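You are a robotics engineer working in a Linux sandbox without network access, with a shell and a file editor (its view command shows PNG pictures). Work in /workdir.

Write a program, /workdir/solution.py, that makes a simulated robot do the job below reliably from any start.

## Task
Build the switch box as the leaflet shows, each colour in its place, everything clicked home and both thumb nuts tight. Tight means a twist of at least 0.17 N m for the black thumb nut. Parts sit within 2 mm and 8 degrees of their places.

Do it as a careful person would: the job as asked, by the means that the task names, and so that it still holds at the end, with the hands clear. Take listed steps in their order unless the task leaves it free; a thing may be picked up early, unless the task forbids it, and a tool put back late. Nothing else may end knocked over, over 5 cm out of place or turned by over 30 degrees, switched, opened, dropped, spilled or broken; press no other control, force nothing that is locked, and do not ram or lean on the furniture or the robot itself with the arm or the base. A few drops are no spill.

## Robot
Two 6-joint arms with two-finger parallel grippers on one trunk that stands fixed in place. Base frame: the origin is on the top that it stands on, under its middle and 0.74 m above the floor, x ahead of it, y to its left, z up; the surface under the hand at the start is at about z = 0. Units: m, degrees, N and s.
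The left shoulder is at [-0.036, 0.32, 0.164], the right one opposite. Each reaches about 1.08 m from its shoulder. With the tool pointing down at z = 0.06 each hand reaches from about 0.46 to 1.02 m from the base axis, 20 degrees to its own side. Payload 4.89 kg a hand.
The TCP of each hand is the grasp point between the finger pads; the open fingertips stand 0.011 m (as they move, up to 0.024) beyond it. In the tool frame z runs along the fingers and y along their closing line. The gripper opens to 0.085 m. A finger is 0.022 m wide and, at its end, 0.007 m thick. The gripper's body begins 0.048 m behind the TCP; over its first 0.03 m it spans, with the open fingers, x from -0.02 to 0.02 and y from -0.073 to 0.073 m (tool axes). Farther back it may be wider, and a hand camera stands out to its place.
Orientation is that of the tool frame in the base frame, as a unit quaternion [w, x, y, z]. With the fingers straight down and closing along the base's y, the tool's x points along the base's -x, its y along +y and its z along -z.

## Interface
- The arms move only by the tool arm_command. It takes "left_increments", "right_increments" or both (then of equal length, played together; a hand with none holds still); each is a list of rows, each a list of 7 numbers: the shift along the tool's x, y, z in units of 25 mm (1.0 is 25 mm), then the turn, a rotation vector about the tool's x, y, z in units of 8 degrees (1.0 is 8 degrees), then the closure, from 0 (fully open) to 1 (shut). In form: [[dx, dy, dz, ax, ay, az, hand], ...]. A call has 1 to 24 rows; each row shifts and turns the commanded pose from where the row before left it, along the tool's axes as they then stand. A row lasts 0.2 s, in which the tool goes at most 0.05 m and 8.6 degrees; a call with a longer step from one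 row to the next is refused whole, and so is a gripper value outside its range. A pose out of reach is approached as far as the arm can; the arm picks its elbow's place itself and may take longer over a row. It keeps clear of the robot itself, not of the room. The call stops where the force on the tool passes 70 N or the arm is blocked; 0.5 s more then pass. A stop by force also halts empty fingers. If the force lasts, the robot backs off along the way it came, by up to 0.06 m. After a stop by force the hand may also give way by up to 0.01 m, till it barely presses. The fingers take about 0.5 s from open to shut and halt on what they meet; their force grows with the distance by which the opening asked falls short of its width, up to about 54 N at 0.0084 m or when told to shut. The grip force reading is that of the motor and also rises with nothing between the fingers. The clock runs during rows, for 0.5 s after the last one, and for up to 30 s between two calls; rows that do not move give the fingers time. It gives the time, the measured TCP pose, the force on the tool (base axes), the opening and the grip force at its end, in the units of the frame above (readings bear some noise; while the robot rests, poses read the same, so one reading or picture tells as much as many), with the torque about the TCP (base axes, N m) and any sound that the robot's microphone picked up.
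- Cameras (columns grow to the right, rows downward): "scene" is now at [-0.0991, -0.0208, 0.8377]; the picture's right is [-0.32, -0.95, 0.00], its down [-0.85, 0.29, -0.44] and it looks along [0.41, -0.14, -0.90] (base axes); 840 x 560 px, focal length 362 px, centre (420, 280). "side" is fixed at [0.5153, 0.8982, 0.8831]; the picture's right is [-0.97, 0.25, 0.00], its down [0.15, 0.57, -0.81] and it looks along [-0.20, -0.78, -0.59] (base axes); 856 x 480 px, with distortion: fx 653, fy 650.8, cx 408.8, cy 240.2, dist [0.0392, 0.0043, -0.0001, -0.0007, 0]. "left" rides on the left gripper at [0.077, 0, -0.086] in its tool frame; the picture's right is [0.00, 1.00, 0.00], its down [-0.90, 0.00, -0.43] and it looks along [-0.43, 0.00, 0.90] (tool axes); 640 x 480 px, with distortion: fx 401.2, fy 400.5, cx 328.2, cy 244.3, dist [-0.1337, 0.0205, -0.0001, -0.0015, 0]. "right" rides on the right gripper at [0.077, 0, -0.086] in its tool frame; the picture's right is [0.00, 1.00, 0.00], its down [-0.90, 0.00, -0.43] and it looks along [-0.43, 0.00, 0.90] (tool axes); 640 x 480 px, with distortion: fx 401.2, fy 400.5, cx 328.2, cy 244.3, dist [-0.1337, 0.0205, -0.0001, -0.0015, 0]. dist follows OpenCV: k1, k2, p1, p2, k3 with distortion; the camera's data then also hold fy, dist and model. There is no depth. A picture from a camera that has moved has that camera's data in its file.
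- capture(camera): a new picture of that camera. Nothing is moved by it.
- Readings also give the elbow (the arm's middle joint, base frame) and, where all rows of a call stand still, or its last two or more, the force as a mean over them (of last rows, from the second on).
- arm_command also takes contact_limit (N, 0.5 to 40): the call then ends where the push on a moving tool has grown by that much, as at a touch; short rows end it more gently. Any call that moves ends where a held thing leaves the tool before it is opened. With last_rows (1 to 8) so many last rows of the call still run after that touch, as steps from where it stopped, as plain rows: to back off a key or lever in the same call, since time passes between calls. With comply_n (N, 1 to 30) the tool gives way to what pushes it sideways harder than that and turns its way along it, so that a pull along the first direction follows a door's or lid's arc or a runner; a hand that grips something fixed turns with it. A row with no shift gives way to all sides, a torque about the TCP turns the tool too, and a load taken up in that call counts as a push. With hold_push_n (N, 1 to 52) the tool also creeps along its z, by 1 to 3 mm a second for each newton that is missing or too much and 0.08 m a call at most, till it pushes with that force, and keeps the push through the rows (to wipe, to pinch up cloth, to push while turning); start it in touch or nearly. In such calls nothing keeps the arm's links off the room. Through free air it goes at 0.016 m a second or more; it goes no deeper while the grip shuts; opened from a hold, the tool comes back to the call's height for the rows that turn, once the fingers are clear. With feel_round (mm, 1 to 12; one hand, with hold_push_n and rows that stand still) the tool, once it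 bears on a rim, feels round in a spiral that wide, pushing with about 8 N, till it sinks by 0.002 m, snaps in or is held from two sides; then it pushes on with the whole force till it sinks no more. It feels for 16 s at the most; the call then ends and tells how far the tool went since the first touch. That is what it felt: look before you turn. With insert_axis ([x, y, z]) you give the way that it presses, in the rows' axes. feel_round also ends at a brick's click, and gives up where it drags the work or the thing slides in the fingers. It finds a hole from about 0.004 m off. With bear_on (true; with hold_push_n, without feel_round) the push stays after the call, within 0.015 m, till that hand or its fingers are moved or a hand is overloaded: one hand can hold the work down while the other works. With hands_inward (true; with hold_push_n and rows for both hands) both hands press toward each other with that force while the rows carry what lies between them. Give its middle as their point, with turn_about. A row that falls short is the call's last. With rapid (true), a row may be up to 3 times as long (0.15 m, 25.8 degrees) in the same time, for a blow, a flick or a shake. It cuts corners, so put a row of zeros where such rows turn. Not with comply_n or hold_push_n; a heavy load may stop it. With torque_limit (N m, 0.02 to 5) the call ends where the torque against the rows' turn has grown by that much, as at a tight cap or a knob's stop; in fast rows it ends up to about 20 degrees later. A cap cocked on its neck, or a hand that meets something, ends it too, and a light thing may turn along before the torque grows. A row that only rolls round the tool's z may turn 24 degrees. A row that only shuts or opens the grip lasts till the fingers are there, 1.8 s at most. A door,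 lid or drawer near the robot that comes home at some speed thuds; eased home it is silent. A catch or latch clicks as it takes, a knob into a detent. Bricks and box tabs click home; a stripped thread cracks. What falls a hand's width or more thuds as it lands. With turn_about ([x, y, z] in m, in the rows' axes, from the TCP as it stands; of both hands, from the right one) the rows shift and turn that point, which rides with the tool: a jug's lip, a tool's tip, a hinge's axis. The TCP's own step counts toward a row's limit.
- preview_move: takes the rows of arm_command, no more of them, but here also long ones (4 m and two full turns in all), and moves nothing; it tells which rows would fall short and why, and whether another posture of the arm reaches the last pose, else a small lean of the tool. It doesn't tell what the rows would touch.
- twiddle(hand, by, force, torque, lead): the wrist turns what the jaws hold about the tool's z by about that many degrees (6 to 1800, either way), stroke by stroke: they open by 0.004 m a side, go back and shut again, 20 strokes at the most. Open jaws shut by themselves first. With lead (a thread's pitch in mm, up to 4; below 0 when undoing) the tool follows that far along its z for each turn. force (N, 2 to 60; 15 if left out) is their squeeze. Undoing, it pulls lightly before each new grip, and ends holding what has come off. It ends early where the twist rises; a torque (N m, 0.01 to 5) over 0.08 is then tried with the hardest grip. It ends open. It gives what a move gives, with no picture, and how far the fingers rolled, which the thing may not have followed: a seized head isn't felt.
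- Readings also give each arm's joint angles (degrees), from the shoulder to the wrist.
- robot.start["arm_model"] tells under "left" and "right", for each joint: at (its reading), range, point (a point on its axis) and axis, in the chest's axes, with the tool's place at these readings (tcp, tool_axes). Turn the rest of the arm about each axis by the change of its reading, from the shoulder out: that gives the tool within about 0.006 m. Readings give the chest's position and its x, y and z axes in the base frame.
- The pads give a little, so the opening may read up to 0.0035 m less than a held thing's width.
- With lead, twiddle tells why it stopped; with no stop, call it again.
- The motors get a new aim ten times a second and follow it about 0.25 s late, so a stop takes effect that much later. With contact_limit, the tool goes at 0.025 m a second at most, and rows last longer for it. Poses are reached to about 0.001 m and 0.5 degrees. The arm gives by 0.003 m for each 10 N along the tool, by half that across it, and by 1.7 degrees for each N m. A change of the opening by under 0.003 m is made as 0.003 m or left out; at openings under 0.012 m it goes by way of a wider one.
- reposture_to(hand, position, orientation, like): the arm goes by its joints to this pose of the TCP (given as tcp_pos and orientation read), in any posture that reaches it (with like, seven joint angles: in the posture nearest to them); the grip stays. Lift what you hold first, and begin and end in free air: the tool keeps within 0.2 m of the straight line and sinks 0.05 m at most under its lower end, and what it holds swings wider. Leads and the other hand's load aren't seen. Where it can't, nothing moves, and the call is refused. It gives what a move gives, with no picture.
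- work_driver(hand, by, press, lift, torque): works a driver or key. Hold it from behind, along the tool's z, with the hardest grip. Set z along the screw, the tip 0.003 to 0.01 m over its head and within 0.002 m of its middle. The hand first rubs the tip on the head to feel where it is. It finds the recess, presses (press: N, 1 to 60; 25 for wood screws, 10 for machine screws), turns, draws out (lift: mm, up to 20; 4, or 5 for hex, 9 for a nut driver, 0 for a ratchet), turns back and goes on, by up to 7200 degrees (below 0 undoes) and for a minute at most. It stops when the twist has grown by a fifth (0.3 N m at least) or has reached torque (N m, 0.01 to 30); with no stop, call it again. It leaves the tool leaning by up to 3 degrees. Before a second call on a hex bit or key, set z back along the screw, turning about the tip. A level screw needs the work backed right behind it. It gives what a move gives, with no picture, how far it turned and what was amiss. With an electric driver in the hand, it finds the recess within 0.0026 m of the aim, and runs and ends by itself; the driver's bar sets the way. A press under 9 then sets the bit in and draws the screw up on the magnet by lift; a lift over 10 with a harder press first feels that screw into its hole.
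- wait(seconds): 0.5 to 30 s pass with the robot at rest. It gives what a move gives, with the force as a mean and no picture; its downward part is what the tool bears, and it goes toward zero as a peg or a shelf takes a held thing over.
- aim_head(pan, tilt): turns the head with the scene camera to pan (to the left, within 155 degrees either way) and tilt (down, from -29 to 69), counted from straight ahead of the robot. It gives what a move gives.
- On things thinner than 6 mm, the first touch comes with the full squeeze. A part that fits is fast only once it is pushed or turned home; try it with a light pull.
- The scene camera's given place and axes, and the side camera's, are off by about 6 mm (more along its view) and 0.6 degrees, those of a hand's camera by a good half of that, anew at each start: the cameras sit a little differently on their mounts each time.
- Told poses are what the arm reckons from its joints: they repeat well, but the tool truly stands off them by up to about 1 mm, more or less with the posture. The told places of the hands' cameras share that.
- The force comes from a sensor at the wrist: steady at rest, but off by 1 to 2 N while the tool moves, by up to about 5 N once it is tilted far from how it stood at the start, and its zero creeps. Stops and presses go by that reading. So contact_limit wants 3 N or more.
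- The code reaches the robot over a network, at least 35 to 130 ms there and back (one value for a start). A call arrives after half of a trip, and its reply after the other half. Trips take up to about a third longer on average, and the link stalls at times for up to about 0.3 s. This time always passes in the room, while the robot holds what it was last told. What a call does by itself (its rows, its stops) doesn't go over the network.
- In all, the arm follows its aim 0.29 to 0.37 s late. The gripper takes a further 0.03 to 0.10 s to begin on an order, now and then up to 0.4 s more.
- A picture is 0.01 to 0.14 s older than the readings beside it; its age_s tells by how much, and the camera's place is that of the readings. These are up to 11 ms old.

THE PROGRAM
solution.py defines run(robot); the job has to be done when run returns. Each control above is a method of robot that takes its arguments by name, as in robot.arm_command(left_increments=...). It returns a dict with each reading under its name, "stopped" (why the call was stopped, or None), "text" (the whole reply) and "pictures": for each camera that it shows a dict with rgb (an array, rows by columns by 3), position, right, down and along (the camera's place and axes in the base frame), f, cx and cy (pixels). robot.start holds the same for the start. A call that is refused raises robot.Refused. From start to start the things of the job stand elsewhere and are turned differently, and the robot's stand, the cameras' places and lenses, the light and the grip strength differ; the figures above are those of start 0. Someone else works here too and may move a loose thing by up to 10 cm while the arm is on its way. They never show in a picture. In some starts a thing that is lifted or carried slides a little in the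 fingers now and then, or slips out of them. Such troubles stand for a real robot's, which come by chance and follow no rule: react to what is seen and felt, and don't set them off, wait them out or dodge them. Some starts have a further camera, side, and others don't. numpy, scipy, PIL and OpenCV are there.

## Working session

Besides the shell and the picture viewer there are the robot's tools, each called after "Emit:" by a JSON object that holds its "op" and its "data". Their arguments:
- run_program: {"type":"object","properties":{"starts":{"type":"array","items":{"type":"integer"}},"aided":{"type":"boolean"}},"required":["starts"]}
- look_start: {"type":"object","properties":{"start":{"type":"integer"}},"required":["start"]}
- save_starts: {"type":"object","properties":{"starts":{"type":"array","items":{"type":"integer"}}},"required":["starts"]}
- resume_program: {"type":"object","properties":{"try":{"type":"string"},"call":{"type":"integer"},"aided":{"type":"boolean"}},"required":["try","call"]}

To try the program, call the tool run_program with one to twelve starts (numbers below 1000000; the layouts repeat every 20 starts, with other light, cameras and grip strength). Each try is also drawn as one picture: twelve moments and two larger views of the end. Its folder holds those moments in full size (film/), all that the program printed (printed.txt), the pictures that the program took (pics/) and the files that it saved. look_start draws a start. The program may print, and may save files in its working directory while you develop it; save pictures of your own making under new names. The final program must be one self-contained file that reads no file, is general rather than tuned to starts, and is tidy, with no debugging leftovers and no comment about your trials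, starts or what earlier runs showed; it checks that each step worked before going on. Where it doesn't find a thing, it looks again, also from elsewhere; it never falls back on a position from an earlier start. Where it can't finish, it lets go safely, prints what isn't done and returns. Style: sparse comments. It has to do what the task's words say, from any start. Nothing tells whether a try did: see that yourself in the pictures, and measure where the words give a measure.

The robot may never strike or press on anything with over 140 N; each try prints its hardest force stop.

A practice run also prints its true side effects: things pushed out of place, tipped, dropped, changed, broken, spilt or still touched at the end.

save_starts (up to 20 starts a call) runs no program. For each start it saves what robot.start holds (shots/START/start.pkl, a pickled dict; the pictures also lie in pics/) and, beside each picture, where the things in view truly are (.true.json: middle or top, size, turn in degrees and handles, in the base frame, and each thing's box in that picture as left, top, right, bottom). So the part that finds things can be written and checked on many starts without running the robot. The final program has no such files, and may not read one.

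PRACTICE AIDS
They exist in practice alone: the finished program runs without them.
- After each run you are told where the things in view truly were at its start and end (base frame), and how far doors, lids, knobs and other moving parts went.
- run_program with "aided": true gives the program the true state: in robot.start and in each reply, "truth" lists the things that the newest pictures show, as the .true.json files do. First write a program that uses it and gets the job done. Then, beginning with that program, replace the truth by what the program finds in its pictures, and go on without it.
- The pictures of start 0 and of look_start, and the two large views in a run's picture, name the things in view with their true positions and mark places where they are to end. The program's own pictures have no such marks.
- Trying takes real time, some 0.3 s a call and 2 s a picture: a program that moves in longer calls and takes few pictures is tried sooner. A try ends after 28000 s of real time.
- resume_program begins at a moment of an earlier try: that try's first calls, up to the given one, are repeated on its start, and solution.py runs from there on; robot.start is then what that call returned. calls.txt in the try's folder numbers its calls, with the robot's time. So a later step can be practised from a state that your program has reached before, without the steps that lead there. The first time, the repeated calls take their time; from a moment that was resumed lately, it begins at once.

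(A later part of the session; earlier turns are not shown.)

Emit:
{"op": "run_program", "data": {"starts": [20,21,22,23,24,25,26,27,28,29], "aided": true}}

```text
start 20: the program ran to its end; ended at 66 s after 39 calls; force stops 0; side effects: none; picture: runs/016_start20/film.png
truly, at the start (base frame, m): steel chassis middle [0.348, -0.152, 0.036], turned 95.0 degrees; grey cover middle [0.208, 0.186, 0.028], turned 56.0 degrees; brown blade fuse middle [0.256, -0.612, 0.002], turned -174.0 degrees; blue blade fuse middle [0.19, -0.147, 0.002], turned -35.0 degrees; yellow blade fuse middle [0.275, -0.128, 0.002], turned 130.0 degrees; plug-in relay middle [0.504, -0.44, 0.008], turned -92.0 degrees; black thumb nut middle [0.263, -0.336, 0.021], turned -103.0 degrees; black thumb nut middle [0.403, -0.574, 0.008], turned -20.0 degrees; panel voltmeter middle [0.226, -0.518, 0.011], turned 97.0 degrees; red rocker switch middle [0.422, -0.267, 0.007], turned 27.0 degrees; green rocker switch middle [0.439, -0.495, 0.007], turned 70.0 degrees; yellow rocker switch middle [0.184, -0.358, 0.007], turned -17.0 degrees; blue rocker switch middle [0.228, -0.209, 0.007], turned -36.0 degrees; red pilot lamp middle [0.26, -0.051, 0.006], turned 26.0 degrees; green pilot lamp middle [0.573, -0.389, 0.006], turned 137.0 degrees; yellow pilot lamp middle [0.432, -0.384, 0.006], turned 122.0 degrees
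truly, at the end (base frame, m): steel chassis middle [0.348, -0.152, 0.036], turned 95.0 degrees; grey cover middle [0.208, 0.186, 0.028], turned 56.0 degrees; brown blade fuse middle [0.256, -0.612, 0.002], turned -174.0 degrees; blue blade fuse middle [0.19, -0.147, 0.002], turned -35.0 degrees; yellow blade fuse middle [0.275, -0.128, 0.002], turned 130.0 degrees; plug-in relay middle [0.504, -0.44, 0.008], turned -92.0 degrees; black thumb nut middle [0.263, -0.336, 0.021], turned -103.0 degrees; black thumb nut middle [0.403, -0.574, 0.008], turned -20.0 degrees; panel voltmeter middle [0.226, -0.518, 0.011], turned 97.0 degrees; red rocker switch middle [0.422, -0.267, 0.007], turned 27.0 degrees; green rocker switch middle [0.439, -0.495, 0.007], turned 70.0 degrees; yellow rocker switch middle [0.184, -0.358, 0.007], turned -17.0 degrees; blue rocker switch middle [0.228, -0.209, 0.007], turned -36.0 degrees; red pilot lamp middle [0.26, -0.051, 0.006], turned 26.0 degrees; green pilot lamp middle [0.573, -0.389, 0.006], turned 137.0 degrees; yellow pilot lamp middle [0.432, -0.384, 0.006], turned 122.0 degrees

start 21: the program ran to its end; ended at 65 s after 39 calls; force stops 0; side effects: none; picture: runs/016_start21/film.png
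truly, at the start (base frame, m): steel chassis middle [0.221, 0.018, 0.036], turned -13.0 degrees; grey cover middle [0.254, 0.214, 0.028], turned 9.0 degrees; brown blade fuse middle [0.503, -0.182, 0.002], turned -173.0 degrees; red blade fuse middle [0.36, -0.175, 0.002], turned -61.0 degrees; blue blade fuse middle [0.128, -0.271, 0.002], turned 152.0 degrees; yellow blade fuse middle [0.167, -0.318, 0.002], turned 86.0 degrees; plug-in relay middle [0.425, -0.059, 0.008], turned 178.0 degrees; black thumb nut middle [0.16, -0.227, 0.008], turned -19.0 degrees; black thumb nut middle [0.182, -0.163, 0.008], turned 134.0 degrees; panel voltmeter middle [0.299, -0.257, 0.024], turned -50.0 degrees; red rocker switch middle [0.407, -0.112, 0.007], turned 159.0 degrees; green rocker switch middle [0.347, -0.333, 0.007], turned 142.0 degrees; yellow rocker switch middle [0.268, -0.359, 0.007], turned 83.0 degrees; blue rocker switch middle [0.357, -0.081, 0.007], turned -10.0 degrees; red pilot lamp middle [0.231, -0.064, 0.006], turned 32.0 degrees; green pilot lamp middle [0.071, -0.228, 0.006], turned -23.0 degrees
truly, at the end (base frame, m): steel chassis middle [0.221, 0.018, 0.036], turned -13.0 degrees; grey cover middle [0.254, 0.214, 0.028], turned 9.0 degrees; red blade fuse middle [0.36, -0.175, 0.002], turned -61.0 degrees; blue blade fuse middle [0.128, -0.271, 0.002], turned 152.0 degrees; yellow blade fuse middle [0.167, -0.318, 0.002], turned 86.0 degrees; plug-in relay middle [0.425, -0.059, 0.008], turned 178.0 degrees; black thumb nut middle [0.16, -0.227, 0.008], turned -19.0 degrees; black thumb nut middle [0.182, -0.163, 0.008], turned 134.0 degrees; panel voltmeter middle [0.299, -0.257, 0.024], turned -50.0 degrees; red rocker switch middle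 [0.407, -0.112, 0.007], turned 159.0 degrees; green rocker switch middle [0.347, -0.333, 0.007], turned 142.0 degrees; yellow rocker switch middle [0.268, -0.359, 0.007], turned 83.0 degrees; blue rocker switch middle [0.357, -0.081, 0.007], turned -10.0 degrees; red pilot lamp middle [0.231, -0.064, 0.006], turned 32.0 degrees; green pilot lamp middle [0.071, -0.228, 0.006], turned -23.0 degrees; yellow pilot lamp middle [0.474, -0.233, 0.006], turned 42.0 degrees

start 22: the program ran to its end; ended at 60 s after 36 calls; force stops 0; side effects: none; picture: runs/016_start22/film.png
truly, at the start (base frame, m): steel chassis middle [0.305, 0.14, 0.036], turned -90.0 degrees; grey cover middle [0.302, 0.463, 0.028], turned 115.0 degrees; brown blade fuse middle [0.373, 0.008, 0.002], turned -37.0 degrees; red blade fuse middle [0.362, 0.131, 0.002], turned 25.0 degrees; blue blade fuse middle [0.37, -0.292, 0.002], turned 60.0 degrees; yellow blade fuse middle [0.136, -0.111, 0.002], turned -131.0 degrees; plug-in relay middle [0.437, -0.028, 0.008], turned -103.0 degrees; black thumb nut middle [0.178, 0.052, 0.008], turned 33.0 degrees; black thumb nut middle [0.222, -0.11, 0.008], turned 36.0 degrees; panel voltmeter middle [0.309, -0.043, 0.024], turned -171.0 degrees; red rocker switch middle [0.133, -0.185, 0.007], turned -87.0 degrees; green rocker switch middle [0.409, 0.175, 0.007], turned 24.0 degrees; yellow rocker switch middle [0.068, 0.061, 0.007], turned -97.0 degrees; blue rocker switch middle [0.434, 0.236, 0.007], turned -104.0 degrees; red pilot lamp middle [0.456, 0.182, 0.006], turned -1.0 degrees; green pilot lamp middle [0.18, 0.149, 0.006], turned 92.0 degrees
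truly, at the end (base frame, m): steel chassis middle [0.305, 0.14, 0.036], turned -90.0 degrees; grey cover middle [0.302, 0.463, 0.028], turned 115.0 degrees; brown blade fuse middle [0.373, 0.008, 0.002], turned -37.0 degrees; red blade fuse middle [0.362, 0.131, 0.002], turned 25.0 degrees; blue blade fuse middle [0.37, -0.292, 0.002], turned 60.0 degrees; yellow blade fuse middle [0.136, -0.111, 0.002], turned -131.0 degrees; plug-in relay middle [0.437, -0.028, 0.008], turned -103.0 degrees; black thumb nut middle [0.178, 0.052, 0.008], turned 33.0 degrees; black thumb nut middle [0.222, -0.11, 0.008], turned 36.0 degrees; panel voltmeter middle [0.309, -0.043, 0.024], turned -171.0 degrees; red rocker switch middle [0.133, -0.185, 0.007], turned -87.0 degrees; green rocker switch middle [0.409, 0.175, 0.007], turned 24.0 degrees; yellow rocker switch middle [0.068, 0.061, 0.007], turned -97.0 degrees; blue rocker switch middle [0.434, 0.236, 0.007], turned -104.0 degrees; red pilot lamp middle [0.456, 0.182, 0.006], turned -1.0 degrees; green pilot lamp middle [0.18, 0.149, 0.006], turned 92.0 degrees
trouble left 0.25 -0.36 no clear way [ 0.24989504 -0.34261441  0.31884678] None

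start 23: the program ran to its end; ended at 52 s after 31 calls; force stops 0; side effects: none; picture: runs/016_start23/film.png
truly, at the start (base frame, m): steel chassis middle [0.375, 0.188, 0.036], turned 83.0 degrees; grey cover middle [0.251, 0.445, 0.028], turned 93.0 degrees; brown blade fuse middle [0.181, -0.249, 0.002], turned 23.0 degrees; red blade fuse middle [0.274, 0.041, 0.002], turned 13.0 degrees; blue blade fuse middle [0.35, 0.027, 0.002], turned 65.0 degrees; yellow blade fuse middle [0.202, -0.21, 0.002], turned 98.0 degrees; plug-in relay middle [0.089, -0.148, 0.008], turned -99.0 degrees; black thumb nut middle [0.422, -0.133, 0.008], turned -99.0 degrees; black thumb nut middle [0.455, -0.027, 0.008], turned 9.0 degrees; panel voltmeter middle [0.18, -0.057, 0.011], turned 110.0 degrees; red rocker switch middle [0.481, -0.102, 0.007], turned 121.0 degrees; green rocker switch middle [0.453, -0.228, 0.007], turned 106.0 degrees; yellow rocker switch middle [0.25, 0.092, 0.007], turned -158.0 degrees; blue rocker switch middle [0.237, 0.001, 0.007], turned 174.0 degrees; red pilot lamp middle [0.508, 0.013, 0.006], turned -19.0 degrees; green pilot lamp middle [0.454, 0.106, 0.006], turned 168.0 degrees
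truly, at the end (base frame, m): steel chassis middle [0.375, 0.188, 0.036], turned 83.0 degrees; grey cover middle [0.251, 0.445, 0.028], turned 93.0 degrees; brown blade fuse middle [0.181, -0.249, 0.002], turned 23.0 degrees; red blade fuse middle [0.274, 0.041, 0.002], turned 13.0 degrees; blue blade fuse middle [0.35, 0.027, 0.002], turned 65.0 degrees; yellow blade fuse middle [0.202, -0.21, 0.002], turned 98.0 degrees; plug-in relay middle [0.089, -0.148, 0.008], turned -99.0 degrees; black thumb nut middle [0.422, -0.133, 0.008], turned -99.0 degrees; black thumb nut middle [0.455, -0.027, 0.008], turned 9.0 degrees; panel voltmeter middle [0.18, -0.057, 0.011], turned 110.0 degrees; red rocker switch middle [0.481, -0.102, 0.007], turned 121.0 degrees; green rocker switch middle [0.453, -0.228, 0.007], turned 106.0 degrees; yellow rocker switch middle [0.25, 0.092, 0.007], turned -158.0 degrees; blue rocker switch middle [0.237, 0.001, 0.007], turned 174.0 degrees; red pilot lamp middle [0.508, 0.013, 0.006], turned -19.0 degrees; green pilot lamp middle [0.454, 0.106, 0.006], turned 168.0 degrees
trouble left 0.25 -0.36 no clear way [ 0.25054849 -0.3422494   0.31874818] None

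start 24: the program ran to its end; ended at 52 s after 31 calls; force stops 0; side effects: none; picture: runs/016_start24/film.png
truly, at the start (base frame, m): steel chassis middle [0.238, 0.132, 0.036], turned -170.0 degrees; grey cover middle [0.27, 0.323, 0.028], turned 177.0 degrees; brown blade fuse middle [0.391, -0.036, 0.002], turned -33.0 degrees; red blade fuse middle [0.471, -0.043, 0.002], turned 40.0 degrees; blue blade fuse middle [0.258, 0.024, 0.002], turned 57.0 degrees; yellow blade fuse middle [0.335, -0.022, 0.002], turned -123.0 degrees; plug-in relay middle [0.465, -0.116, 0.008], turned -33.0 degrees; black thumb nut middle [0.433, -0.295, 0.008], turned 9.0 degrees; black thumb nut middle [0.425, -0.353, 0.008], turned 83.0 degrees; panel voltmeter middle [0.203, -0.226, 0.011], turned 113.0 degrees; red rocker switch middle [0.418, 0.146, 0.007], turned -10.0 degrees; green rocker switch middle [0.273, -0.079, 0.007], turned -141.0 degrees; yellow rocker switch middle [0.373, -0.421, 0.007], turned 70.0 degrees; blue rocker switch middle [0.155, -0.051, 0.007], turned 103.0 degrees; red pilot lamp middle [0.463, 0.016, 0.006], turned 37.0 degrees; green pilot lamp middle [0.288, -0.036, 0.006], turned -171.0 degrees
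truly, at the end (base frame, m): steel chassis middle [0.238, 0.132, 0.036], turned -170.0 degrees; grey cover middle [0.27, 0.323, 0.028], turned 177.0 degrees; brown blade fuse middle [0.391, -0.036, 0.002], turned -33.0 degrees; red blade fuse middle [0.471, -0.043, 0.002], turned 40.0 degrees; blue blade fuse middle [0.258, 0.024, 0.002], turned 57.0 degrees; yellow blade fuse middle [0.335, -0.022, 0.002], turned -123.0 degrees; plug-in relay middle [0.465, -0.116, 0.008], turned -33.0 degrees; black thumb nut middle [0.433, -0.295, 0.008], turned 9.0 degrees; black thumb nut middle [0.425, -0.353, 0.008], turned 83.0 degrees; panel voltmeter middle [0.203, -0.226, 0.011], turned 113.0 degrees; red rocker switch middle [0.418, 0.146, 0.007], turned -10.0 degrees; green rocker switch middle [0.273, -0.079, 0.007], turned -141.0 degrees; yellow rocker switch middle [0.373, -0.421, 0.007], turned 70.0 degrees; blue rocker switch middle [0.155, -0.051, 0.007], turned 103.0 degrees; red pilot lamp middle [0.463, 0.016, 0.006], turned 37.0 degrees; green pilot lamp middle [0.288, -0.036, 0.006], turned -171.0 degrees

start 25: the program ran to its end; ended at 72 s after 44 calls; force stops 0; side effects: none; picture: runs/016_start25/film.png
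truly, at the start (base frame, m): steel chassis middle [0.402, 0.132, 0.036], turned -110.0 degrees; grey cover middle [0.254, 0.417, 0.028], turned -64.0 degrees; brown blade fuse middle [0.142, -0.152, 0.002], turned -168.0 degrees; red blade fuse middle [0.187, 0.14, 0.002], turned -72.0 degrees; blue blade fuse middle [0.443, -0.206, 0.002], turned 148.0 degrees; yellow blade fuse middle [0.107, -0.049, 0.002], turned -1.0 degrees; plug-in relay middle [0.097, 0.075, 0.008], turned 1.0 degrees; black thumb nut middle [0.308, -0.287, 0.008], turned 87.0 degrees; black thumb nut middle [0.287, -0.053, 0.021], turned 177.0 degrees; panel voltmeter middle [0.399, -0.038, 0.019], turned 5.0 degrees; red rocker switch middle [0.254, 0.112, 0.007], turned 114.0 degrees; green rocker switch middle [0.369, -0.295, 0.007], turned 80.0 degrees; yellow rocker switch middle [0.204, -0.329, 0.007], turned -94.0 degrees; blue rocker switch middle [0.164, -0.069, 0.007], turned 140.0 degrees; red pilot lamp middle [0.151, 0.088, 0.006], turned -131.0 degrees; green pilot lamp middle [0.505, -0.222, 0.006], turned 180.0 degrees
truly, at the end (base frame, m): steel chassis middle [0.402, 0.132, 0.036], turned -110.0 degrees; grey cover middle [0.254, 0.417, 0.028], turned -64.0 degrees; brown blade fuse middle [0.142, -0.152, 0.002], turned -168.0 degrees; red blade fuse middle [0.187, 0.14, 0.002], turned -72.0 degrees; blue blade fuse middle [0.443, -0.206, 0.002], turned 148.0 degrees; yellow blade fuse middle [0.107, -0.049, 0.002], turned -1.0 degrees; plug-in relay middle [0.097, 0.075, 0.008], turned 1.0 degrees; black thumb nut middle [0.308, -0.287, 0.008], turned 87.0 degrees; black thumb nut middle [0.287, -0.053, 0.021], turned 177.0 degrees; panel voltmeter middle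 [0.399, -0.038, 0.019], turned 5.0 degrees; red rocker switch middle [0.254, 0.112, 0.007], turned 114.0 degrees; green rocker switch middle [0.369, -0.295, 0.007], turned 80.0 degrees; yellow rocker switch middle [0.204, -0.329, 0.007], turned -94.0 degrees; blue rocker switch middle [0.164, -0.069, 0.007], turned 140.0 degrees; red pilot lamp middle [0.151, 0.088, 0.006], turned -131.0 degrees; green pilot lamp middle [0.505, -0.222, 0.006], turned 180.0 degrees

start 26: the program ran to its end; ended at 61 s after 36 calls; force stops 0; side effects: none; picture: runs/016_start26/film.png
truly, at the start (base frame, m): steel chassis middle [0.207, 0.084, 0.036], turned 41.0 degrees; grey cover middle [0.208, 0.275, 0.028], turned -171.0 degrees; brown blade fuse middle [0.364, 0.006, 0.002], turned 104.0 degrees; red blade fuse middle [0.416, 0.034, 0.002], turned 66.0 degrees; blue blade fuse middle [0.201, -0.261, 0.002], turned -177.0 degrees; yellow blade fuse middle [0.367, -0.392, 0.002], turned -120.0 degrees; plug-in relay middle [0.523, -0.198, 0.008], turned 88.0 degrees; black thumb nut middle [0.208, -0.184, 0.008], turned 9.0 degrees; black thumb nut middle [0.32, -0.102, 0.008], turned -54.0 degrees; panel voltmeter middle [0.328, -0.179, 0.024], turned 38.0 degrees; red rocker switch middle [0.312, -0.403, 0.007], turned 80.0 degrees; green rocker switch middle [0.429, -0.275, 0.007], turned 123.0 degrees; yellow rocker switch middle [0.356, 0.056, 0.007], turned -92.0 degrees; blue rocker switch middle [0.428, -0.118, 0.007], turned -30.0 degrees; red pilot lamp middle [0.475, -0.178, 0.006], turned -62.0 degrees; green pilot lamp middle [0.46, -0.363, 0.006], turned -58.0 degrees
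truly, at the end (base frame, m): steel chassis middle [0.207, 0.084, 0.036], turned 41.0 degrees; grey cover middle [0.208, 0.275, 0.028], turned -171.0 degrees; brown blade fuse middle [0.364, 0.006, 0.002], turned 104.0 degrees; red blade fuse middle [0.416, 0.034, 0.002], turned 66.0 degrees; blue blade fuse middle [0.201, -0.261, 0.002], turned -177.0 degrees; yellow blade fuse middle [0.367, -0.392, 0.002], turned -120.0 degrees; plug-in relay middle [0.523, -0.198, 0.008], turned 88.0 degrees; black thumb nut middle [0.208, -0.184, 0.008], turned 9.0 degrees; black thumb nut middle [0.32, -0.102, 0.008], turned -54.0 degrees; panel voltmeter middle [0.328, -0.179, 0.024], turned 38.0 degrees; red rocker switch middle [0.312, -0.403, 0.007], turned 80.0 degrees; green rocker switch middle [0.429, -0.275, 0.007], turned 123.0 degrees; yellow rocker switch middle [0.356, 0.056, 0.007], turned -92.0 degrees; blue rocker switch middle [0.428, -0.118, 0.007], turned -30.0 degrees; red pilot lamp middle [0.475, -0.178, 0.006], turned -62.0 degrees; green pilot lamp middle [0.46, -0.363, 0.006], turned -58.0 degrees
trouble left 0.25 -0.36 no clear way [ 0.25000009 -0.34137817  0.31899792] None

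start 27: the program ran to its end; ended at 52 s after 31 calls; force stops 0; side effects: none; picture: runs/016_start27/film.png
truly, at the start (base frame, m): steel chassis middle [0.252, 0.184, 0.036], turned -169.0 degrees; grey cover middle [0.364, 0.415, 0.028], turned -14.0 degrees; brown blade fuse middle [0.455, -0.005, 0.002], turned -48.0 degrees; red blade fuse middle [0.236, -0.247, 0.002], turned -17.0 degrees; blue blade fuse middle [0.525, -0.199, 0.002], turned -77.0 degrees; yellow blade fuse middle [0.443, 0.128, 0.002], turned -101.0 degrees; plug-in relay middle [0.361, 0.089, 0.008], turned -20.0 degrees; black thumb nut middle [0.436, -0.159, 0.008], turned -99.0 degrees; black thumb nut middle [0.458, 0.071, 0.008], turned 47.0 degrees; panel voltmeter middle [0.381, -0.29, 0.011], turned -162.0 degrees; red rocker switch middle [0.172, -0.012, 0.007], turned 34.0 degrees; green rocker switch middle [0.448, -0.054, 0.007], turned -81.0 degrees; yellow rocker switch middle [0.303, 0.046, 0.007], turned 87.0 degrees; blue rocker switch middle [0.245, -0.013, 0.007], turned -19.0 degrees; red pilot lamp middle [0.253, -0.294, 0.006], turned 114.0 degrees; green pilot lamp middle [0.2, 0.056, 0.006], turned 140.0 degrees
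truly, at the end (base frame, m): steel chassis middle [0.252, 0.184, 0.036], turned -169.0 degrees; grey cover middle [0.364, 0.415, 0.028], turned -14.0 degrees; brown blade fuse middle [0.455, -0.005, 0.002], turned -48.0 degrees; red blade fuse middle [0.236, -0.247, 0.002], turned -17.0 degrees; blue blade fuse middle [0.525, -0.199, 0.002], turned -77.0 degrees; yellow blade fuse middle [0.443, 0.128, 0.002], turned -101.0 degrees; plug-in relay middle [0.361, 0.089, 0.008], turned -20.0 degrees; black thumb nut middle [0.436, -0.159, 0.008], turned -99.0 degrees; black thumb nut middle [0.458, 0.071, 0.008], turned 47.0 degrees; panel voltmeter middle [0.381, -0.29, 0.011], turned -162.0 degrees; red rocker switch middle [0.172, -0.012, 0.007], turned 34.0 degrees; green rocker switch middle [0.448, -0.054, 0.007], turned -81.0 degrees; yellow rocker switch middle [0.303, 0.046, 0.007], turned 87.0 degrees; blue rocker switch middle [0.245, -0.013, 0.007], turned -19.0 degrees; red pilot lamp middle [0.253, -0.294, 0.006], turned 114.0 degrees; green pilot lamp middle [0.2, 0.056, 0.006], turned 140.0 degrees
trouble left 0.25 -0.36 no clear way [ 0.25017707 -0.34253704  0.3186434 ] None

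start 28: the program ran to its end; ended at 71 s after 45 calls; force stops 0; side effects: none; picture: runs/016_start28/film.png
truly, at the start (base frame, m): steel chassis middle [0.235, 0.114, 0.036], turned 178.0 degrees; grey cover middle [0.35, 0.325, 0.028], turned -161.0 degrees; brown blade fuse middle [0.14, -0.072, 0.002], turned -71.0 degrees; red blade fuse middle [0.434, 0.067, 0.002], turned -111.0 degrees; blue blade fuse middle [0.331, -0.353, 0.002], turned -79.0 degrees; yellow blade fuse middle [0.247, 0.208, 0.002], turned 57.0 degrees; plug-in relay middle [0.345, -0.02, 0.008], turned -33.0 degrees; black thumb nut middle [0.202, -0.007, 0.008], turned -7.0 degrees; black thumb nut middle [0.245, -0.073, 0.01], turned -129.0 degrees; panel voltmeter middle [0.466, -0.008, 0.011], turned 137.0 degrees; red rocker switch middle [0.329, 0.039, 0.007], turned 174.0 degrees; green rocker switch middle [0.176, -0.293, 0.007], turned -7.0 degrees; yellow rocker switch middle [0.24, -0.236, 0.01], turned 177.0 degrees; blue rocker switch middle [0.276, 0.019, 0.007], turned -7.0 degrees; red pilot lamp middle [0.31, 0.178, 0.006], turned 136.0 degrees; green pilot lamp middle [0.086, -0.047, 0.006], turned -134.0 degrees
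truly, at the end (base frame, m): steel chassis middle [0.235, 0.114, 0.036], turned 178.0 degrees; grey cover middle [0.35, 0.325, 0.028], turned -161.0 degrees; brown blade fuse middle [0.14, -0.072, 0.002], turned -71.0 degrees; red blade fuse middle [0.434, 0.067, 0.002], turned -111.0 degrees; blue blade fuse middle [0.331, -0.353, 0.002], turned -79.0 degrees; yellow blade fuse middle [0.247, 0.208, 0.002], turned 57.0 degrees; plug-in relay middle [0.345, -0.02, 0.008], turned -33.0 degrees; black thumb nut middle [0.202, -0.007, 0.008], turned -7.0 degrees; black thumb nut middle [0.245, -0.073, 0.01], turned -129.0 degrees; panel voltmeter middle [0.466, -0.008, 0.011], turned 137.0 degrees; red rocker switch middle [0.329, 0.039, 0.007], turned 174.0 degrees; green rocker switch middle [0.176, -0.293, 0.007], turned -7.0 degrees; yellow rocker switch middle [0.24, -0.236, 0.01], turned 177.0 degrees; blue rocker switch middle [0.276, 0.019, 0.007], turned -7.0 degrees; red pilot lamp middle [0.31, 0.178, 0.006], turned 136.0 degrees; green pilot lamp middle [0.086, -0.047, 0.006], turned -134.0 degrees

start 29: the program ran to its end; ended at 61 s after 38 calls; force stops 0; side effects: none; picture: runs/016_start29/film.png
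truly, at the start (base frame, m): steel chassis middle [0.262, 0.068, 0.036], turned 34.0 degrees; grey cover middle [0.279, 0.43, 0.028], turned -91.0 degrees; brown blade fuse middle [0.369, -0.053, 0.016], turned -178.0 degrees; red blade fuse middle [0.211, -0.059, 0.002], turned 24.0 degrees; blue blade fuse middle [0.484, -0.069, 0.002], turned 2.0 degrees; yellow blade fuse middle [0.446, -0.195, 0.002], turned 24.0 degrees; plug-in relay middle [0.138, -0.064, 0.008], turned -152.0 degrees; black thumb nut middle [0.213, -0.098, 0.008], turned 12.0 degrees; black thumb nut middle [0.387, -0.277, 0.008], turned -100.0 degrees; panel voltmeter middle [0.428, -0.095, 0.011], turned 143.0 degrees; red rocker switch middle [0.195, -0.179, 0.007], turned 101.0 degrees; green rocker switch middle [0.325, -0.285, 0.007], turned -141.0 degrees; yellow rocker switch middle [0.411, 0.084, 0.007], turned 86.0 degrees; blue rocker switch middle [0.381, 0.199, 0.007], turned -81.0 degrees; red pilot lamp middle [0.515, -0.123, 0.006], turned 125.0 degrees; green pilot lamp middle [0.257, 0.273, 0.006], turned 33.0 degrees
truly, at the end (base frame, m): steel chassis middle [0.262, 0.068, 0.036], turned 34.0 degrees; grey cover middle [0.279, 0.43, 0.028], turned -91.0 degrees; brown blade fuse middle [0.369, -0.053, 0.016], turned -178.0 degrees; red blade fuse middle [0.211, -0.059, 0.002], turned 24.0 degrees; blue blade fuse middle [0.484, -0.069, 0.002], turned 2.0 degrees; yellow blade fuse middle [0.446, -0.195, 0.002], turned 24.0 degrees; plug-in relay middle [0.138, -0.064, 0.008], turned -152.0 degrees; black thumb nut middle [0.213, -0.098, 0.008], turned 12.0 degrees; black thumb nut middle [0.387, -0.277, 0.008], turned -100.0 degrees; panel voltmeter middle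 [0.428, -0.095, 0.011], turned 143.0 degrees; red rocker switch middle [0.195, -0.179, 0.007], turned 101.0 degrees; green rocker switch middle [0.325, -0.285, 0.007], turned -141.0 degrees; yellow rocker switch middle [0.411, 0.084, 0.007], turned 86.0 degrees; blue rocker switch middle [0.381, 0.199, 0.007], turned -81.0 degrees; red pilot lamp middle [0.515, -0.123, 0.006], turned 125.0 degrees; green pilot lamp middle [0.257, 0.273, 0.006], turned 33.0 degrees
```

Emit:
{"op": "run_program", "data": {"starts": [30,31,32,33,34,35,36,37,38,39], "aided": true}}

```text
start 30: the program ran to its end; ended at 52 s after 32 calls; force stops 0; side effects: none; picture: runs/017_start30/film.png
truly, at the start (base frame, m): steel chassis middle [0.399, 0.019, 0.036], turned -96.0 degrees; grey cover middle [0.198, 0.184, 0.028], turned 154.0 degrees; brown blade fuse middle [0.257, -0.078, 0.002], turned 108.0 degrees; red blade fuse middle [0.328, 0.019, 0.002], turned 24.0 degrees; blue blade fuse middle [0.093, -0.151, 0.002], turned -88.0 degrees; yellow blade fuse middle [0.306, -0.375, 0.002], turned -136.0 degrees; plug-in relay middle [0.212, -0.422, 0.008], turned 148.0 degrees; black thumb nut middle [0.209, -0.346, 0.008], turned 136.0 degrees; black thumb nut middle [0.402, -0.201, 0.008], turned 82.0 degrees; panel voltmeter middle [0.417, -0.312, 0.011], turned 165.0 degrees; red rocker switch middle [0.433, -0.373, 0.007], turned 22.0 degrees; green rocker switch middle [0.473, -0.124, 0.007], turned 163.0 degrees; yellow rocker switch middle [0.141, -0.194, 0.007], turned 164.0 degrees; blue rocker switch middle [0.317, -0.092, 0.007], turned 124.0 degrees; red pilot lamp middle [0.516, -0.237, 0.006], turned -7.0 degrees; green pilot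 lamp middle [0.251, 0.064, 0.006], turned -161.0 degrees
truly, at the end (base frame, m): steel chassis middle [0.399, 0.019, 0.036], turned -96.0 degrees; grey cover middle [0.198, 0.184, 0.028], turned 154.0 degrees; brown blade fuse middle [0.257, -0.078, 0.002], turned 108.0 degrees; red blade fuse middle [0.328, 0.019, 0.002], turned 24.0 degrees; blue blade fuse middle [0.093, -0.151, 0.002], turned -88.0 degrees; yellow blade fuse middle [0.306, -0.375, 0.002], turned -136.0 degrees; plug-in relay middle [0.212, -0.422, 0.008], turned 148.0 degrees; black thumb nut middle [0.209, -0.346, 0.008], turned 136.0 degrees; black thumb nut middle [0.402, -0.201, 0.008], turned 82.0 degrees; panel voltmeter middle [0.417, -0.312, 0.011], turned 165.0 degrees; red rocker switch middle [0.433, -0.373, 0.007], turned 22.0 degrees; green rocker switch middle [0.473, -0.124, 0.007], turned 163.0 degrees; yellow rocker switch middle [0.141, -0.194, 0.007], turned 164.0 degrees; blue rocker switch middle [0.317, -0.092, 0.007], turned 124.0 degrees; red pilot lamp middle [0.516, -0.237, 0.006], turned -7.0 degrees; green pilot lamp middle [0.251, 0.064, 0.006], turned -161.0 degrees

start 31: the program ran to its end; ended at 63 s after 37 calls; force stops 0; side effects: none; picture: runs/017_start31/film.png
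truly, at the start (base frame, m): steel chassis middle [0.34, 0.168, 0.036], turned 130.0 degrees; grey cover middle [0.362, 0.423, 0.028], turned 7.0 degrees; brown blade fuse middle [0.219, -0.412, 0.002], turned -66.0 degrees; red blade fuse middle [0.21, -0.329, 0.002], turned -72.0 degrees; blue blade fuse middle [0.335, -0.085, 0.002], turned -73.0 degrees; yellow blade fuse middle [0.266, -0.037, 0.002], turned -159.0 degrees; plug-in relay middle [0.463, -0.023, 0.008], turned -70.0 degrees; black thumb nut middle [0.374, 0.016, 0.008], turned 1.0 degrees; black thumb nut middle [0.266, -0.372, 0.008], turned 82.0 degrees; panel voltmeter middle [0.304, -0.277, 0.024], turned 129.0 degrees; red rocker switch middle [0.169, 0.147, 0.007], turned 160.0 degrees; green rocker switch middle [0.196, -0.027, 0.007], turned 68.0 degrees; yellow rocker switch middle [0.295, 0.01, 0.007], turned 160.0 degrees; blue rocker switch middle [0.47, -0.332, 0.007], turned 165.0 degrees; red pilot lamp middle [0.162, -0.246, 0.006], turned 65.0 degrees; green pilot lamp middle [0.451, -0.197, 0.006], turned -74.0 degrees
truly, at the end (base frame, m): steel chassis middle [0.34, 0.168, 0.036], turned 130.0 degrees; grey cover middle [0.362, 0.423, 0.028], turned 7.0 degrees; brown blade fuse middle [0.219, -0.412, 0.002], turned -66.0 degrees; red blade fuse middle [0.21, -0.329, 0.002], turned -72.0 degrees; blue blade fuse middle [0.335, -0.085, 0.002], turned -73.0 degrees; yellow blade fuse middle [0.266, -0.037, 0.002], turned -159.0 degrees; plug-in relay middle [0.463, -0.023, 0.008], turned -70.0 degrees; black thumb nut middle [0.374, 0.016, 0.008], turned 1.0 degrees; black thumb nut middle [0.266, -0.372, 0.008], turned 82.0 degrees; panel voltmeter middle [0.304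, -0.277, 0.024], turned 129.0 degrees; red rocker switch middle [0.169, 0.147, 0.007], turned 160.0 degrees; green rocker switch middle [0.196, -0.027, 0.007], turned 68.0 degrees; yellow rocker switch middle [0.295, 0.01, 0.007], turned 160.0 degrees; blue rocker switch middle [0.47, -0.332, 0.007], turned 165.0 degrees; red pilot lamp middle [0.162, -0.246, 0.006], turned 65.0 degrees; green pilot lamp middle [0.451, -0.197, 0.006], turned -74.0 degrees
trouble left 0.25 -0.36 no clear way [ 0.2494895  -0.34187426  0.31869846] None

start 32: the program ran to its end; ended at 63 s after 36 calls; force stops 0; side effects: none; picture: runs/017_start32/film.png
truly, at the start (base frame, m): steel chassis middle [0.187, 0.163, 0.036], turned -166.0 degrees; grey cover middle [0.382, 0.392, 0.028], turned -94.0 degrees; brown blade fuse middle [0.114, -0.04, 0.002], turned -20.0 degrees; red blade fuse middle [0.439, -0.124, 0.002], turned 117.0 degrees; blue blade fuse middle [0.445, 0.188, 0.002], turned -55.0 degrees; yellow blade fuse middle [0.435, -0.075, 0.002], turned 29.0 degrees; plug-in relay middle [0.418, 0.005, 0.008], turned 27.0 degrees; black thumb nut middle [0.259, -0.304, 0.008], turned -92.0 degrees; black thumb nut middle [0.202, -0.097, 0.008], turned 102.0 degrees; panel voltmeter middle [0.36, -0.137, 0.024], turned -105.0 degrees; red rocker switch middle [0.151, -0.132, 0.007], turned -94.0 degrees; green rocker switch middle [0.477, -0.195, 0.007], turned -46.0 degrees; yellow rocker switch middle [0.517, -0.258, 0.007], turned -80.0 degrees; blue rocker switch middle [0.35, 0.099, 0.007], turned 85.0 degrees; red pilot lamp middle [0.181, -0.233, 0.006], turned 110.0 degrees; green pilot lamp middle [0.478, -0.244, 0.006], turned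 -108.0 degrees
truly, at the end (base frame, m): steel chassis middle [0.187, 0.163, 0.036], turned -166.0 degrees; grey cover middle [0.382, 0.392, 0.028], turned -94.0 degrees; brown blade fuse middle [0.114, -0.04, 0.002], turned -20.0 degrees; red blade fuse middle [0.439, -0.124, 0.002], turned 117.0 degrees; blue blade fuse middle [0.445, 0.188, 0.002], turned -55.0 degrees; yellow blade fuse middle [0.435, -0.075, 0.002], turned 29.0 degrees; plug-in relay middle [0.418, 0.005, 0.008], turned 27.0 degrees; black thumb nut middle [0.259, -0.304, 0.008], turned -92.0 degrees; black thumb nut middle [0.202, -0.097, 0.008], turned 102.0 degrees; panel voltmeter middle [0.36, -0.137, 0.024], turned -105.0 degrees; red rocker switch middle [0.151, -0.132, 0.007], turned -94.0 degrees; green rocker switch middle [0.477, -0.195, 0.007], turned -46.0 degrees; yellow rocker switch middle [0.517, -0.258, 0.007], turned -80.0 degrees; blue rocker switch middle [0.35, 0.099, 0.007], turned 85.0 degrees; red pilot lamp middle [0.181, -0.233, 0.006], turned 110.0 degrees; green pilot lamp middle [0.478, -0.244, 0.006], turned -108.0 degrees
trouble left 0.25 -0.36 no clear way [ 0.24952546 -0.34211216  0.31862056] None

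start 33: the program ran to its end; ended at 53 s after 32 calls; force stops 0; side effects: none; picture: runs/017_start33/film.png
truly, at the start (base frame, m): steel chassis middle [0.195, 0.173, 0.036], turned -45.0 degrees; grey cover middle [0.358, 0.161, 0.028], turned -93.0 degrees; brown blade fuse middle [0.422, -0.012, 0.002], turned 16.0 degrees; red blade fuse middle [0.055, -0.067, 0.002], turned 95.0 degrees; blue blade fuse middle [0.375, -0.037, 0.002], turned -134.0 degrees; yellow blade fuse middle [0.105, 0.033, 0.002], turned -167.0 degrees; plug-in relay middle [0.161, -0.06, 0.008], turned 163.0 degrees; black thumb nut middle [0.276, -0.267, 0.008], turned -168.0 degrees; black thumb nut middle [0.394, -0.257, 0.008], turned -46.0 degrees; panel voltmeter middle [0.276, 0.005, 0.011], turned -135.0 degrees; red rocker switch middle [0.446, -0.126, 0.007], turned -33.0 degrees; green rocker switch middle [0.352, 0.021, 0.007], turned -97.0 degrees; yellow rocker switch middle [0.375, -0.193, 0.007], turned -67.0 degrees; blue rocker switch middle [0.055, -0.156, 0.007], turned 155.0 degrees; red pilot lamp middle [0.093, -0.023, 0.006], turned -42.0 degrees; green pilot lamp middle [0.509, -0.015, 0.006], turned -163.0 degrees
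truly, at the end (base frame, m): steel chassis middle [0.195, 0.173, 0.036], turned -45.0 degrees; grey cover middle [0.358, 0.161, 0.028], turned -93.0 degrees; brown blade fuse middle [0.422, -0.012, 0.002], turned 16.0 degrees; red blade fuse middle [0.055, -0.067, 0.002], turned 95.0 degrees; blue blade fuse middle [0.375, -0.037, 0.002], turned -134.0 degrees; yellow blade fuse middle [0.105, 0.033, 0.002], turned -167.0 degrees; plug-in relay middle [0.161, -0.06, 0.008], turned 163.0 degrees; black thumb nut middle [0.276, -0.267, 0.008], turned -168.0 degrees; black thumb nut middle [0.394, -0.257, 0.008], turned -46.0 degrees; panel voltmeter middle [0.276, 0.005, 0.011], turned -135.0 degrees; red rocker switch middle [0.446, -0.126, 0.007], turned -33.0 degrees; green rocker switch middle [0.352, 0.021, 0.007], turned -97.0 degrees; yellow rocker switch middle [0.375, -0.193, 0.007], turned -67.0 degrees; blue rocker switch middle [0.055, -0.156, 0.007], turned 155.0 degrees; red pilot lamp middle [0.093, -0.023, 0.006], turned -42.0 degrees; green pilot lamp middle [0.509, -0.015, 0.006], turned -163.0 degrees

start 34: the program ran to its end; ended at 53 s after 30 calls; force stops 0; side effects: none; picture: runs/017_start34/film.png
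truly, at the start (base frame, m): steel chassis middle [0.305, 0.14, 0.036], turned -90.0 degrees; grey cover middle [0.419, 0.279, 0.028], turned -70.0 degrees; brown blade fuse middle [0.446, 0.12, 0.002], turned -12.0 degrees; red blade fuse middle [0.202, 0.201, 0.002], turned -5.0 degrees; blue blade fuse middle [0.149, -0.288, 0.002], turned -76.0 degrees; yellow blade fuse middle [0.402, -0.089, 0.002], turned 131.0 degrees; plug-in relay middle [0.333, -0.016, 0.008], turned -94.0 degrees; black thumb nut middle [0.199, -0.16, 0.008], turned -56.0 degrees; black thumb nut middle [0.219, 0.015, 0.008], turned 175.0 degrees; panel voltmeter middle [0.446, -0.03, 0.011], turned -78.0 degrees; red rocker switch middle [0.142, -0.075, 0.007], turned -5.0 degrees; green rocker switch middle [0.215, -0.109, 0.007], turned 102.0 degrees; yellow rocker switch middle [0.4, 0.067, 0.007], turned -135.0 degrees; blue rocker switch middle [0.397, 0.023, 0.007], turned 7.0 degrees; red pilot lamp middle [0.371, 0.122, 0.006], turned -172.0 degrees; green pilot lamp middle [0.293, -0.016, 0.006], turned 27.0 degrees
truly, at the end (base frame, m): steel chassis middle [0.305, 0.14, 0.036], turned -90.0 degrees; grey cover middle [0.419, 0.279, 0.028], turned -70.0 degrees; brown blade fuse middle [0.446, 0.12, 0.002], turned -12.0 degrees; red blade fuse middle [0.202, 0.201, 0.002], turned -5.0 degrees; blue blade fuse middle [0.149, -0.288, 0.002], turned -76.0 degrees; yellow blade fuse middle [0.402, -0.089, 0.002], turned 131.0 degrees; plug-in relay middle [0.333, -0.016, 0.008], turned -94.0 degrees; black thumb nut middle [0.199, -0.16, 0.008], turned -56.0 degrees; black thumb nut middle [0.219, 0.015, 0.008], turned 175.0 degrees; panel voltmeter middle [0.446,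 -0.03, 0.011], turned -78.0 degrees; red rocker switch middle [0.142, -0.075, 0.007], turned -5.0 degrees; green rocker switch middle [0.215, -0.109, 0.007], turned 102.0 degrees; yellow rocker switch middle [0.4, 0.067, 0.007], turned -135.0 degrees; blue rocker switch middle [0.397, 0.023, 0.007], turned 7.0 degrees; red pilot lamp middle [0.371, 0.122, 0.006], turned -172.0 degrees; green pilot lamp middle [0.293, -0.016, 0.006], turned 27.0 degrees
trouble left 0.25 -0.36 no clear way [ 0.24947002 -0.34205899  0.31886548] None

start 35: the program ran to its end; ended at 62 s after 37 calls; force stops 0; side effects: none; picture: runs/017_start35/film.png
truly, at the start (base frame, m): steel chassis middle [0.305, 0.09, 0.036], turned -90.0 degrees; grey cover middle [0.274, 0.31, 0.028], turned -150.0 degrees; brown blade fuse middle [0.37, 0.039, 0.002], turned -104.0 degrees; red blade fuse middle [0.384, -0.002, 0.002], turned 173.0 degrees; blue blade fuse middle [0.233, -0.176, 0.002], turned 178.0 degrees; yellow blade fuse middle [0.387, -0.336, 0.002], turned -126.0 degrees; plug-in relay middle [0.194, -0.315, 0.008], turned -94.0 degrees; black thumb nut middle [0.31, -0.185, 0.021], turned -29.0 degrees; black thumb nut middle [0.425, -0.283, 0.008], turned -6.0 degrees; panel voltmeter middle [0.196, -0.171, 0.011], turned 82.0 degrees; red rocker switch middle [0.559, -0.148, 0.007], turned 24.0 degrees; green rocker switch middle [0.226, -0.387, 0.007], turned -98.0 degrees; yellow rocker switch middle [0.139, 0.065, 0.007], turned 13.0 degrees; blue rocker switch middle [0.478, -0.271, 0.007], turned -127.0 degrees; red pilot lamp middle [0.446, -0.07, 0.006], turned 27.0 degrees; green pilot lamp middle [0.22, 0.054, 0.006], turned 95.0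 degrees
truly, at the end (base frame, m): steel chassis middle [0.305, 0.09, 0.036], turned -90.0 degrees; grey cover middle [0.274, 0.31, 0.028], turned -150.0 degrees; brown blade fuse middle [0.37, 0.039, 0.002], turned -104.0 degrees; red blade fuse middle [0.384, -0.002, 0.002], turned 173.0 degrees; blue blade fuse middle [0.233, -0.176, 0.002], turned 178.0 degrees; yellow blade fuse middle [0.387, -0.336, 0.002], turned -126.0 degrees; plug-in relay middle [0.194, -0.315, 0.008], turned -94.0 degrees; black thumb nut middle [0.31, -0.185, 0.021], turned -29.0 degrees; black thumb nut middle [0.425, -0.283, 0.008], turned -6.0 degrees; panel voltmeter middle [0.196, -0.171, 0.011], turned 82.0 degrees; red rocker switch middle [0.559, -0.148, 0.007], turned 24.0 degrees; green rocker switch middle [0.226, -0.387, 0.007], turned -98.0 degrees; yellow rocker switch middle [0.139, 0.065, 0.007], turned 13.0 degrees; blue rocker switch middle [0.478, -0.271, 0.007], turned -127.0 degrees; red pilot lamp middle [0.446, -0.07, 0.006], turned 27.0 degrees; green pilot lamp middle [0.22, 0.054, 0.006], turned 95.0 degrees
trouble left 0.25 -0.36 no clear way [ 0.25066254 -0.34103198  0.3186302 ] None

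start 36: the program ran to its end; ended at 52 s after 30 calls; force stops 0; side effects: none; picture: runs/017_start36/film.png
truly, at the start (base frame, m): steel chassis middle [0.305, 0.14, 0.036], turned -90.0 degrees; grey cover middle [0.273, 0.393, 0.028], turned 60.0 degrees; brown blade fuse middle [0.189, -0.263, 0.002], turned 119.0 degrees; red blade fuse middle [0.168, 0.151, 0.002], turned -165.0 degrees; blue blade fuse middle [0.524, -0.138, 0.002], turned -79.0 degrees; yellow blade fuse middle [0.187, 0.063, 0.002], turned 126.0 degrees; plug-in relay middle [0.456, -0.259, 0.008], turned -172.0 degrees; black thumb nut middle [0.277, -0.292, 0.008], turned 15.0 degrees; black thumb nut middle [0.356, -0.255, 0.008], turned 167.0 degrees; panel voltmeter middle [0.413, 0.011, 0.011], turned 166.0 degrees; red rocker switch middle [0.415, 0.203, 0.007], turned 54.0 degrees; green rocker switch middle [0.096, 0.005, 0.007], turned 89.0 degrees; yellow rocker switch middle [0.386, 0.067, 0.007], turned 30.0 degrees; blue rocker switch middle [0.244, 0.185, 0.007], turned -94.0 degrees; red pilot lamp middle [0.44, -0.096, 0.006], turned 113.0 degrees; green pilot lamp middle [0.181, -0.183, 0.006], turned -110.0 degrees
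truly, at the end (base frame, m): steel chassis middle [0.305, 0.14, 0.036], turned -90.0 degrees; grey cover middle [0.273, 0.393, 0.028], turned 60.0 degrees; brown blade fuse middle [0.189, -0.263, 0.002], turned 119.0 degrees; red blade fuse middle [0.168, 0.151, 0.002], turned -165.0 degrees; blue blade fuse middle [0.524, -0.138, 0.002], turned -79.0 degrees; yellow blade fuse middle [0.187, 0.063, 0.002], turned 126.0 degrees; plug-in relay middle [0.456, -0.259, 0.008], turned -172.0 degrees; black thumb nut middle [0.277, -0.292, 0.008], turned 15.0 degrees; black thumb nut middle [0.356, -0.255, 0.008], turned 167.0 degrees; panel voltmeter middle [0.413, 0.011, 0.011], turned 166.0 degrees; red rocker switch middle [0.415, 0.203, 0.007], turned 54.0 degrees; green rocker switch middle [0.096, 0.005, 0.007], turned 89.0 degrees; yellow rocker switch middle [0.386, 0.067, 0.007], turned 30.0 degrees; blue rocker switch middle [0.244, 0.185, 0.007], turned -94.0 degrees; red pilot lamp middle [0.44, -0.096, 0.006], turned 113.0 degrees; green pilot lamp middle [0.181, -0.183, 0.006], turned -110.0 degrees
trouble left 0.25 -0.36 no clear way [ 0.25071655 -0.34159851  0.31872119] None

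start 37: the program ran to its end; ended at 73 s after 45 calls; force stops 0; side effects: none; picture: runs/017_start37/film.png
truly, at the start (base frame, m): steel chassis middle [0.239, 0.137, 0.036], turned -8.0 degrees; grey cover middle [0.314, 0.302, 0.028], turned -134.0 degrees; brown blade fuse middle [0.434, -0.249, 0.002], turned -106.0 degrees; red blade fuse middle [0.3, 0.044, 0.002], turned 85.0 degrees; blue blade fuse middle [0.31, -0.063, 0.002], turned 127.0 degrees; yellow blade fuse middle [0.239, -0.065, 0.002], turned 12.0 degrees; plug-in relay middle [0.312, -0.385, 0.008], turned -40.0 degrees; black thumb nut middle [0.187, -0.391, 0.008], turned -128.0 degrees; black thumb nut middle [0.266, -0.199, 0.021], turned -129.0 degrees; panel voltmeter middle [0.388, -0.282, 0.011], turned -76.0 degrees; red rocker switch middle [0.062, -0.207, 0.007], turned 108.0 degrees; green rocker switch middle [0.311, -0.129, 0.022], turned 0.0 degrees; yellow rocker switch middle [0.154, -0.043, 0.007], turned 57.0 degrees; blue rocker switch middle [0.139, -0.116, 0.007], turned -74.0 degrees; red pilot lamp middle [0.12, -0.327, 0.006], turned -15.0 degrees; green pilot lamp middle [0.236, 0.053, 0.006], turned -118.0 degrees
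truly, at the end (base frame, m): steel chassis middle [0.239, 0.137, 0.036], turned -8.0 degrees; grey cover middle [0.314, 0.302, 0.028], turned -134.0 degrees; brown blade fuse middle [0.434, -0.249, 0.002], turned -106.0 degrees; red blade fuse middle [0.3, 0.044, 0.002], turned 85.0 degrees; blue blade fuse middle [0.31, -0.063, 0.002], turned 127.0 degrees; yellow blade fuse middle [0.239, -0.065, 0.002], turned 12.0 degrees; plug-in relay middle [0.312, -0.385, 0.008], turned -40.0 degrees; black thumb nut middle [0.187, -0.391, 0.008], turned -128.0 degrees; black thumb nut middle [0.266, -0.199, 0.021], turned -129.0 degrees; panel voltmeter middle [0.388, -0.282, 0.011], turned -76.0 degrees; red rocker switch middle [0.062, -0.207, 0.007], turned 108.0 degrees; green rocker switch middle [0.311, -0.129, 0.022], turned 0.0 degrees; yellow rocker switch middle [0.154, -0.043, 0.007], turned 57.0 degrees; blue rocker switch middle [0.139, -0.116, 0.007], turned -74.0 degrees; red pilot lamp middle [0.12, -0.327, 0.006], turned -15.0 degrees; green pilot lamp middle [0.236, 0.053, 0.006], turned -118.0 degrees
trouble left 0.25 -0.36 no clear way [ 0.24922846 -0.34243342  0.31878704] None

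start 38: the program ran to its end; ended at 68 s after 42 calls; force stops 0; side effects: none; picture: runs/017_start38/film.png
truly, at the start (base frame, m): steel chassis middle [0.276, 0.29, 0.036], turned -40.0 degrees; grey cover middle [0.281, 0.493, 0.028], turned 23.0 degrees; brown blade fuse middle [0.255, 0.081, 0.002], turned 45.0 degrees; red blade fuse middle [0.177, -0.142, 0.002], turned 23.0 degrees; blue blade fuse middle [0.332, 0.047, 0.002], turned 130.0 degrees; yellow blade fuse middle [0.451, -0.076, 0.002], turned 155.0 degrees; plug-in relay middle [0.236, 0.153, 0.008], turned 108.0 degrees; black thumb nut middle [0.187, 0.009, 0.008], turned 163.0 degrees; black thumb nut middle [0.366, -0.012, 0.008], turned 172.0 degrees; panel voltmeter middle [0.321, -0.079, 0.024], turned 98.0 degrees; red rocker switch middle [0.155, -0.268, 0.007], turned 58.0 degrees; green rocker switch middle [0.239, -0.044, 0.01], turned -175.0 degrees; yellow rocker switch middle [0.442, -0.19, 0.007], turned -27.0 degrees; blue rocker switch middle [0.395, 0.032, 0.007], turned -113.0 degrees; red pilot lamp middle [0.298, -0.248, 0.006], turned 9.0 degrees; green pilot lamp middle [0.397, 0.143, 0.006], turned 57.0 degrees
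truly, at the end (base frame, m): steel chassis middle [0.276, 0.29, 0.036], turned -40.0 degrees; grey cover middle [0.281, 0.493, 0.028], turned 23.0 degrees; brown blade fuse middle [0.255, 0.081, 0.002], turned 45.0 degrees; red blade fuse middle [0.177, -0.142, 0.002], turned 23.0 degrees; blue blade fuse middle [0.332, 0.047, 0.002], turned 130.0 degrees; yellow blade fuse middle [0.451, -0.076, 0.002], turned 155.0 degrees; plug-in relay middle [0.236, 0.153, 0.008], turned 108.0 degrees; black thumb nut middle [0.187, 0.009, 0.008], turned 163.0 degrees; black thumb nut middle [0.366, -0.012, 0.008], turned 172.0 degrees; panel voltmeter middle [0.321, -0.079, 0.024], turned 98.0 degrees; red rocker switch middle [0.155, -0.268, 0.007], turned 58.0 degrees; green rocker switch middle [0.239, -0.044, 0.01], turned -175.0 degrees; yellow rocker switch middle [0.442, -0.19, 0.007], turned -27.0 degrees; blue rocker switch middle [0.395, 0.032, 0.007], turned -113.0 degrees; red pilot lamp middle [0.298, -0.248, 0.006], turned 9.0 degrees; green pilot lamp middle [0.397, 0.143, 0.006], turned 57.0 degrees
trouble left 0.25 -0.36 no clear way [ 0.25023949 -0.34144926  0.31881803] None

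start 39: the program ran to its end; ended at 51 s after 32 calls; force stops 0; side effects: none; picture: runs/017_start39/film.png
truly, at the start (base frame, m): steel chassis middle [0.305, 0.04, 0.036], turned -90.0 degrees; grey cover middle [0.319, 0.251, 0.028], turned 158.0 degrees; brown blade fuse middle [0.376, 0.132, 0.002], turned -40.0 degrees; red blade fuse middle [0.207, -0.274, 0.002], turned 90.0 degrees; blue blade fuse middle [0.444, -0.276, 0.002], turned -80.0 degrees; yellow blade fuse middle [0.467, -0.23, 0.002], turned -72.0 degrees; plug-in relay middle [0.363, -0.396, 0.008], turned -44.0 degrees; black thumb nut middle [0.422, -0.341, 0.008], turned 4.0 degrees; black thumb nut middle [0.409, -0.101, 0.008], turned 8.0 degrees; panel voltmeter middle [0.188, -0.346, 0.011], turned -95.0 degrees; red rocker switch middle [0.413, 0.033, 0.007], turned 173.0 degrees; green rocker switch middle [0.462, 0.1, 0.007], turned 134.0 degrees; yellow rocker switch middle [0.374, -0.028, 0.007], turned 115.0 degrees; blue rocker switch middle [0.163, -0.205, 0.007], turned 98.0 degrees; red pilot lamp middle [0.267, -0.36, 0.006], turned -69.0 degrees; green pilot lamp middle [0.428, -0.169, 0.006], turned 168.0 degrees
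truly, at the end (base frame, m): steel chassis middle [0.305, 0.04, 0.036], turned -90.0 degrees; grey cover middle [0.319, 0.251, 0.028], turned 158.0 degrees; brown blade fuse middle [0.376, 0.132, 0.002], turned -40.0 degrees; red blade fuse middle [0.207, -0.274, 0.002], turned 90.0 degrees; blue blade fuse middle [0.444, -0.276, 0.002], turned -80.0 degrees; yellow blade fuse middle [0.467, -0.23, 0.002], turned -72.0 degrees; plug-in relay middle [0.363, -0.396, 0.008], turned -44.0 degrees; black thumb nut middle [0.422, -0.341, 0.008], turned 4.0 degrees; black thumb nut middle [0.409, -0.101, 0.008], turned 8.0 degrees; panel voltmeter middle [0.188, -0.346, 0.011], turned -95.0 degrees; red rocker switch middle [0.413, 0.033, 0.007], turned 173.0 degrees; green rocker switch middle [0.462, 0.1, 0.007], turned 134.0 degrees; yellow rocker switch middle [0.374, -0.028, 0.007], turned 115.0 degrees; blue rocker switch middle [0.163, -0.205, 0.007], turned 98.0 degrees; red pilot lamp middle [0.267, -0.36, 0.006], turned -69.0 degrees; green pilot lamp middle [0.428, -0.169, 0.006], turned 168.0 degrees
```

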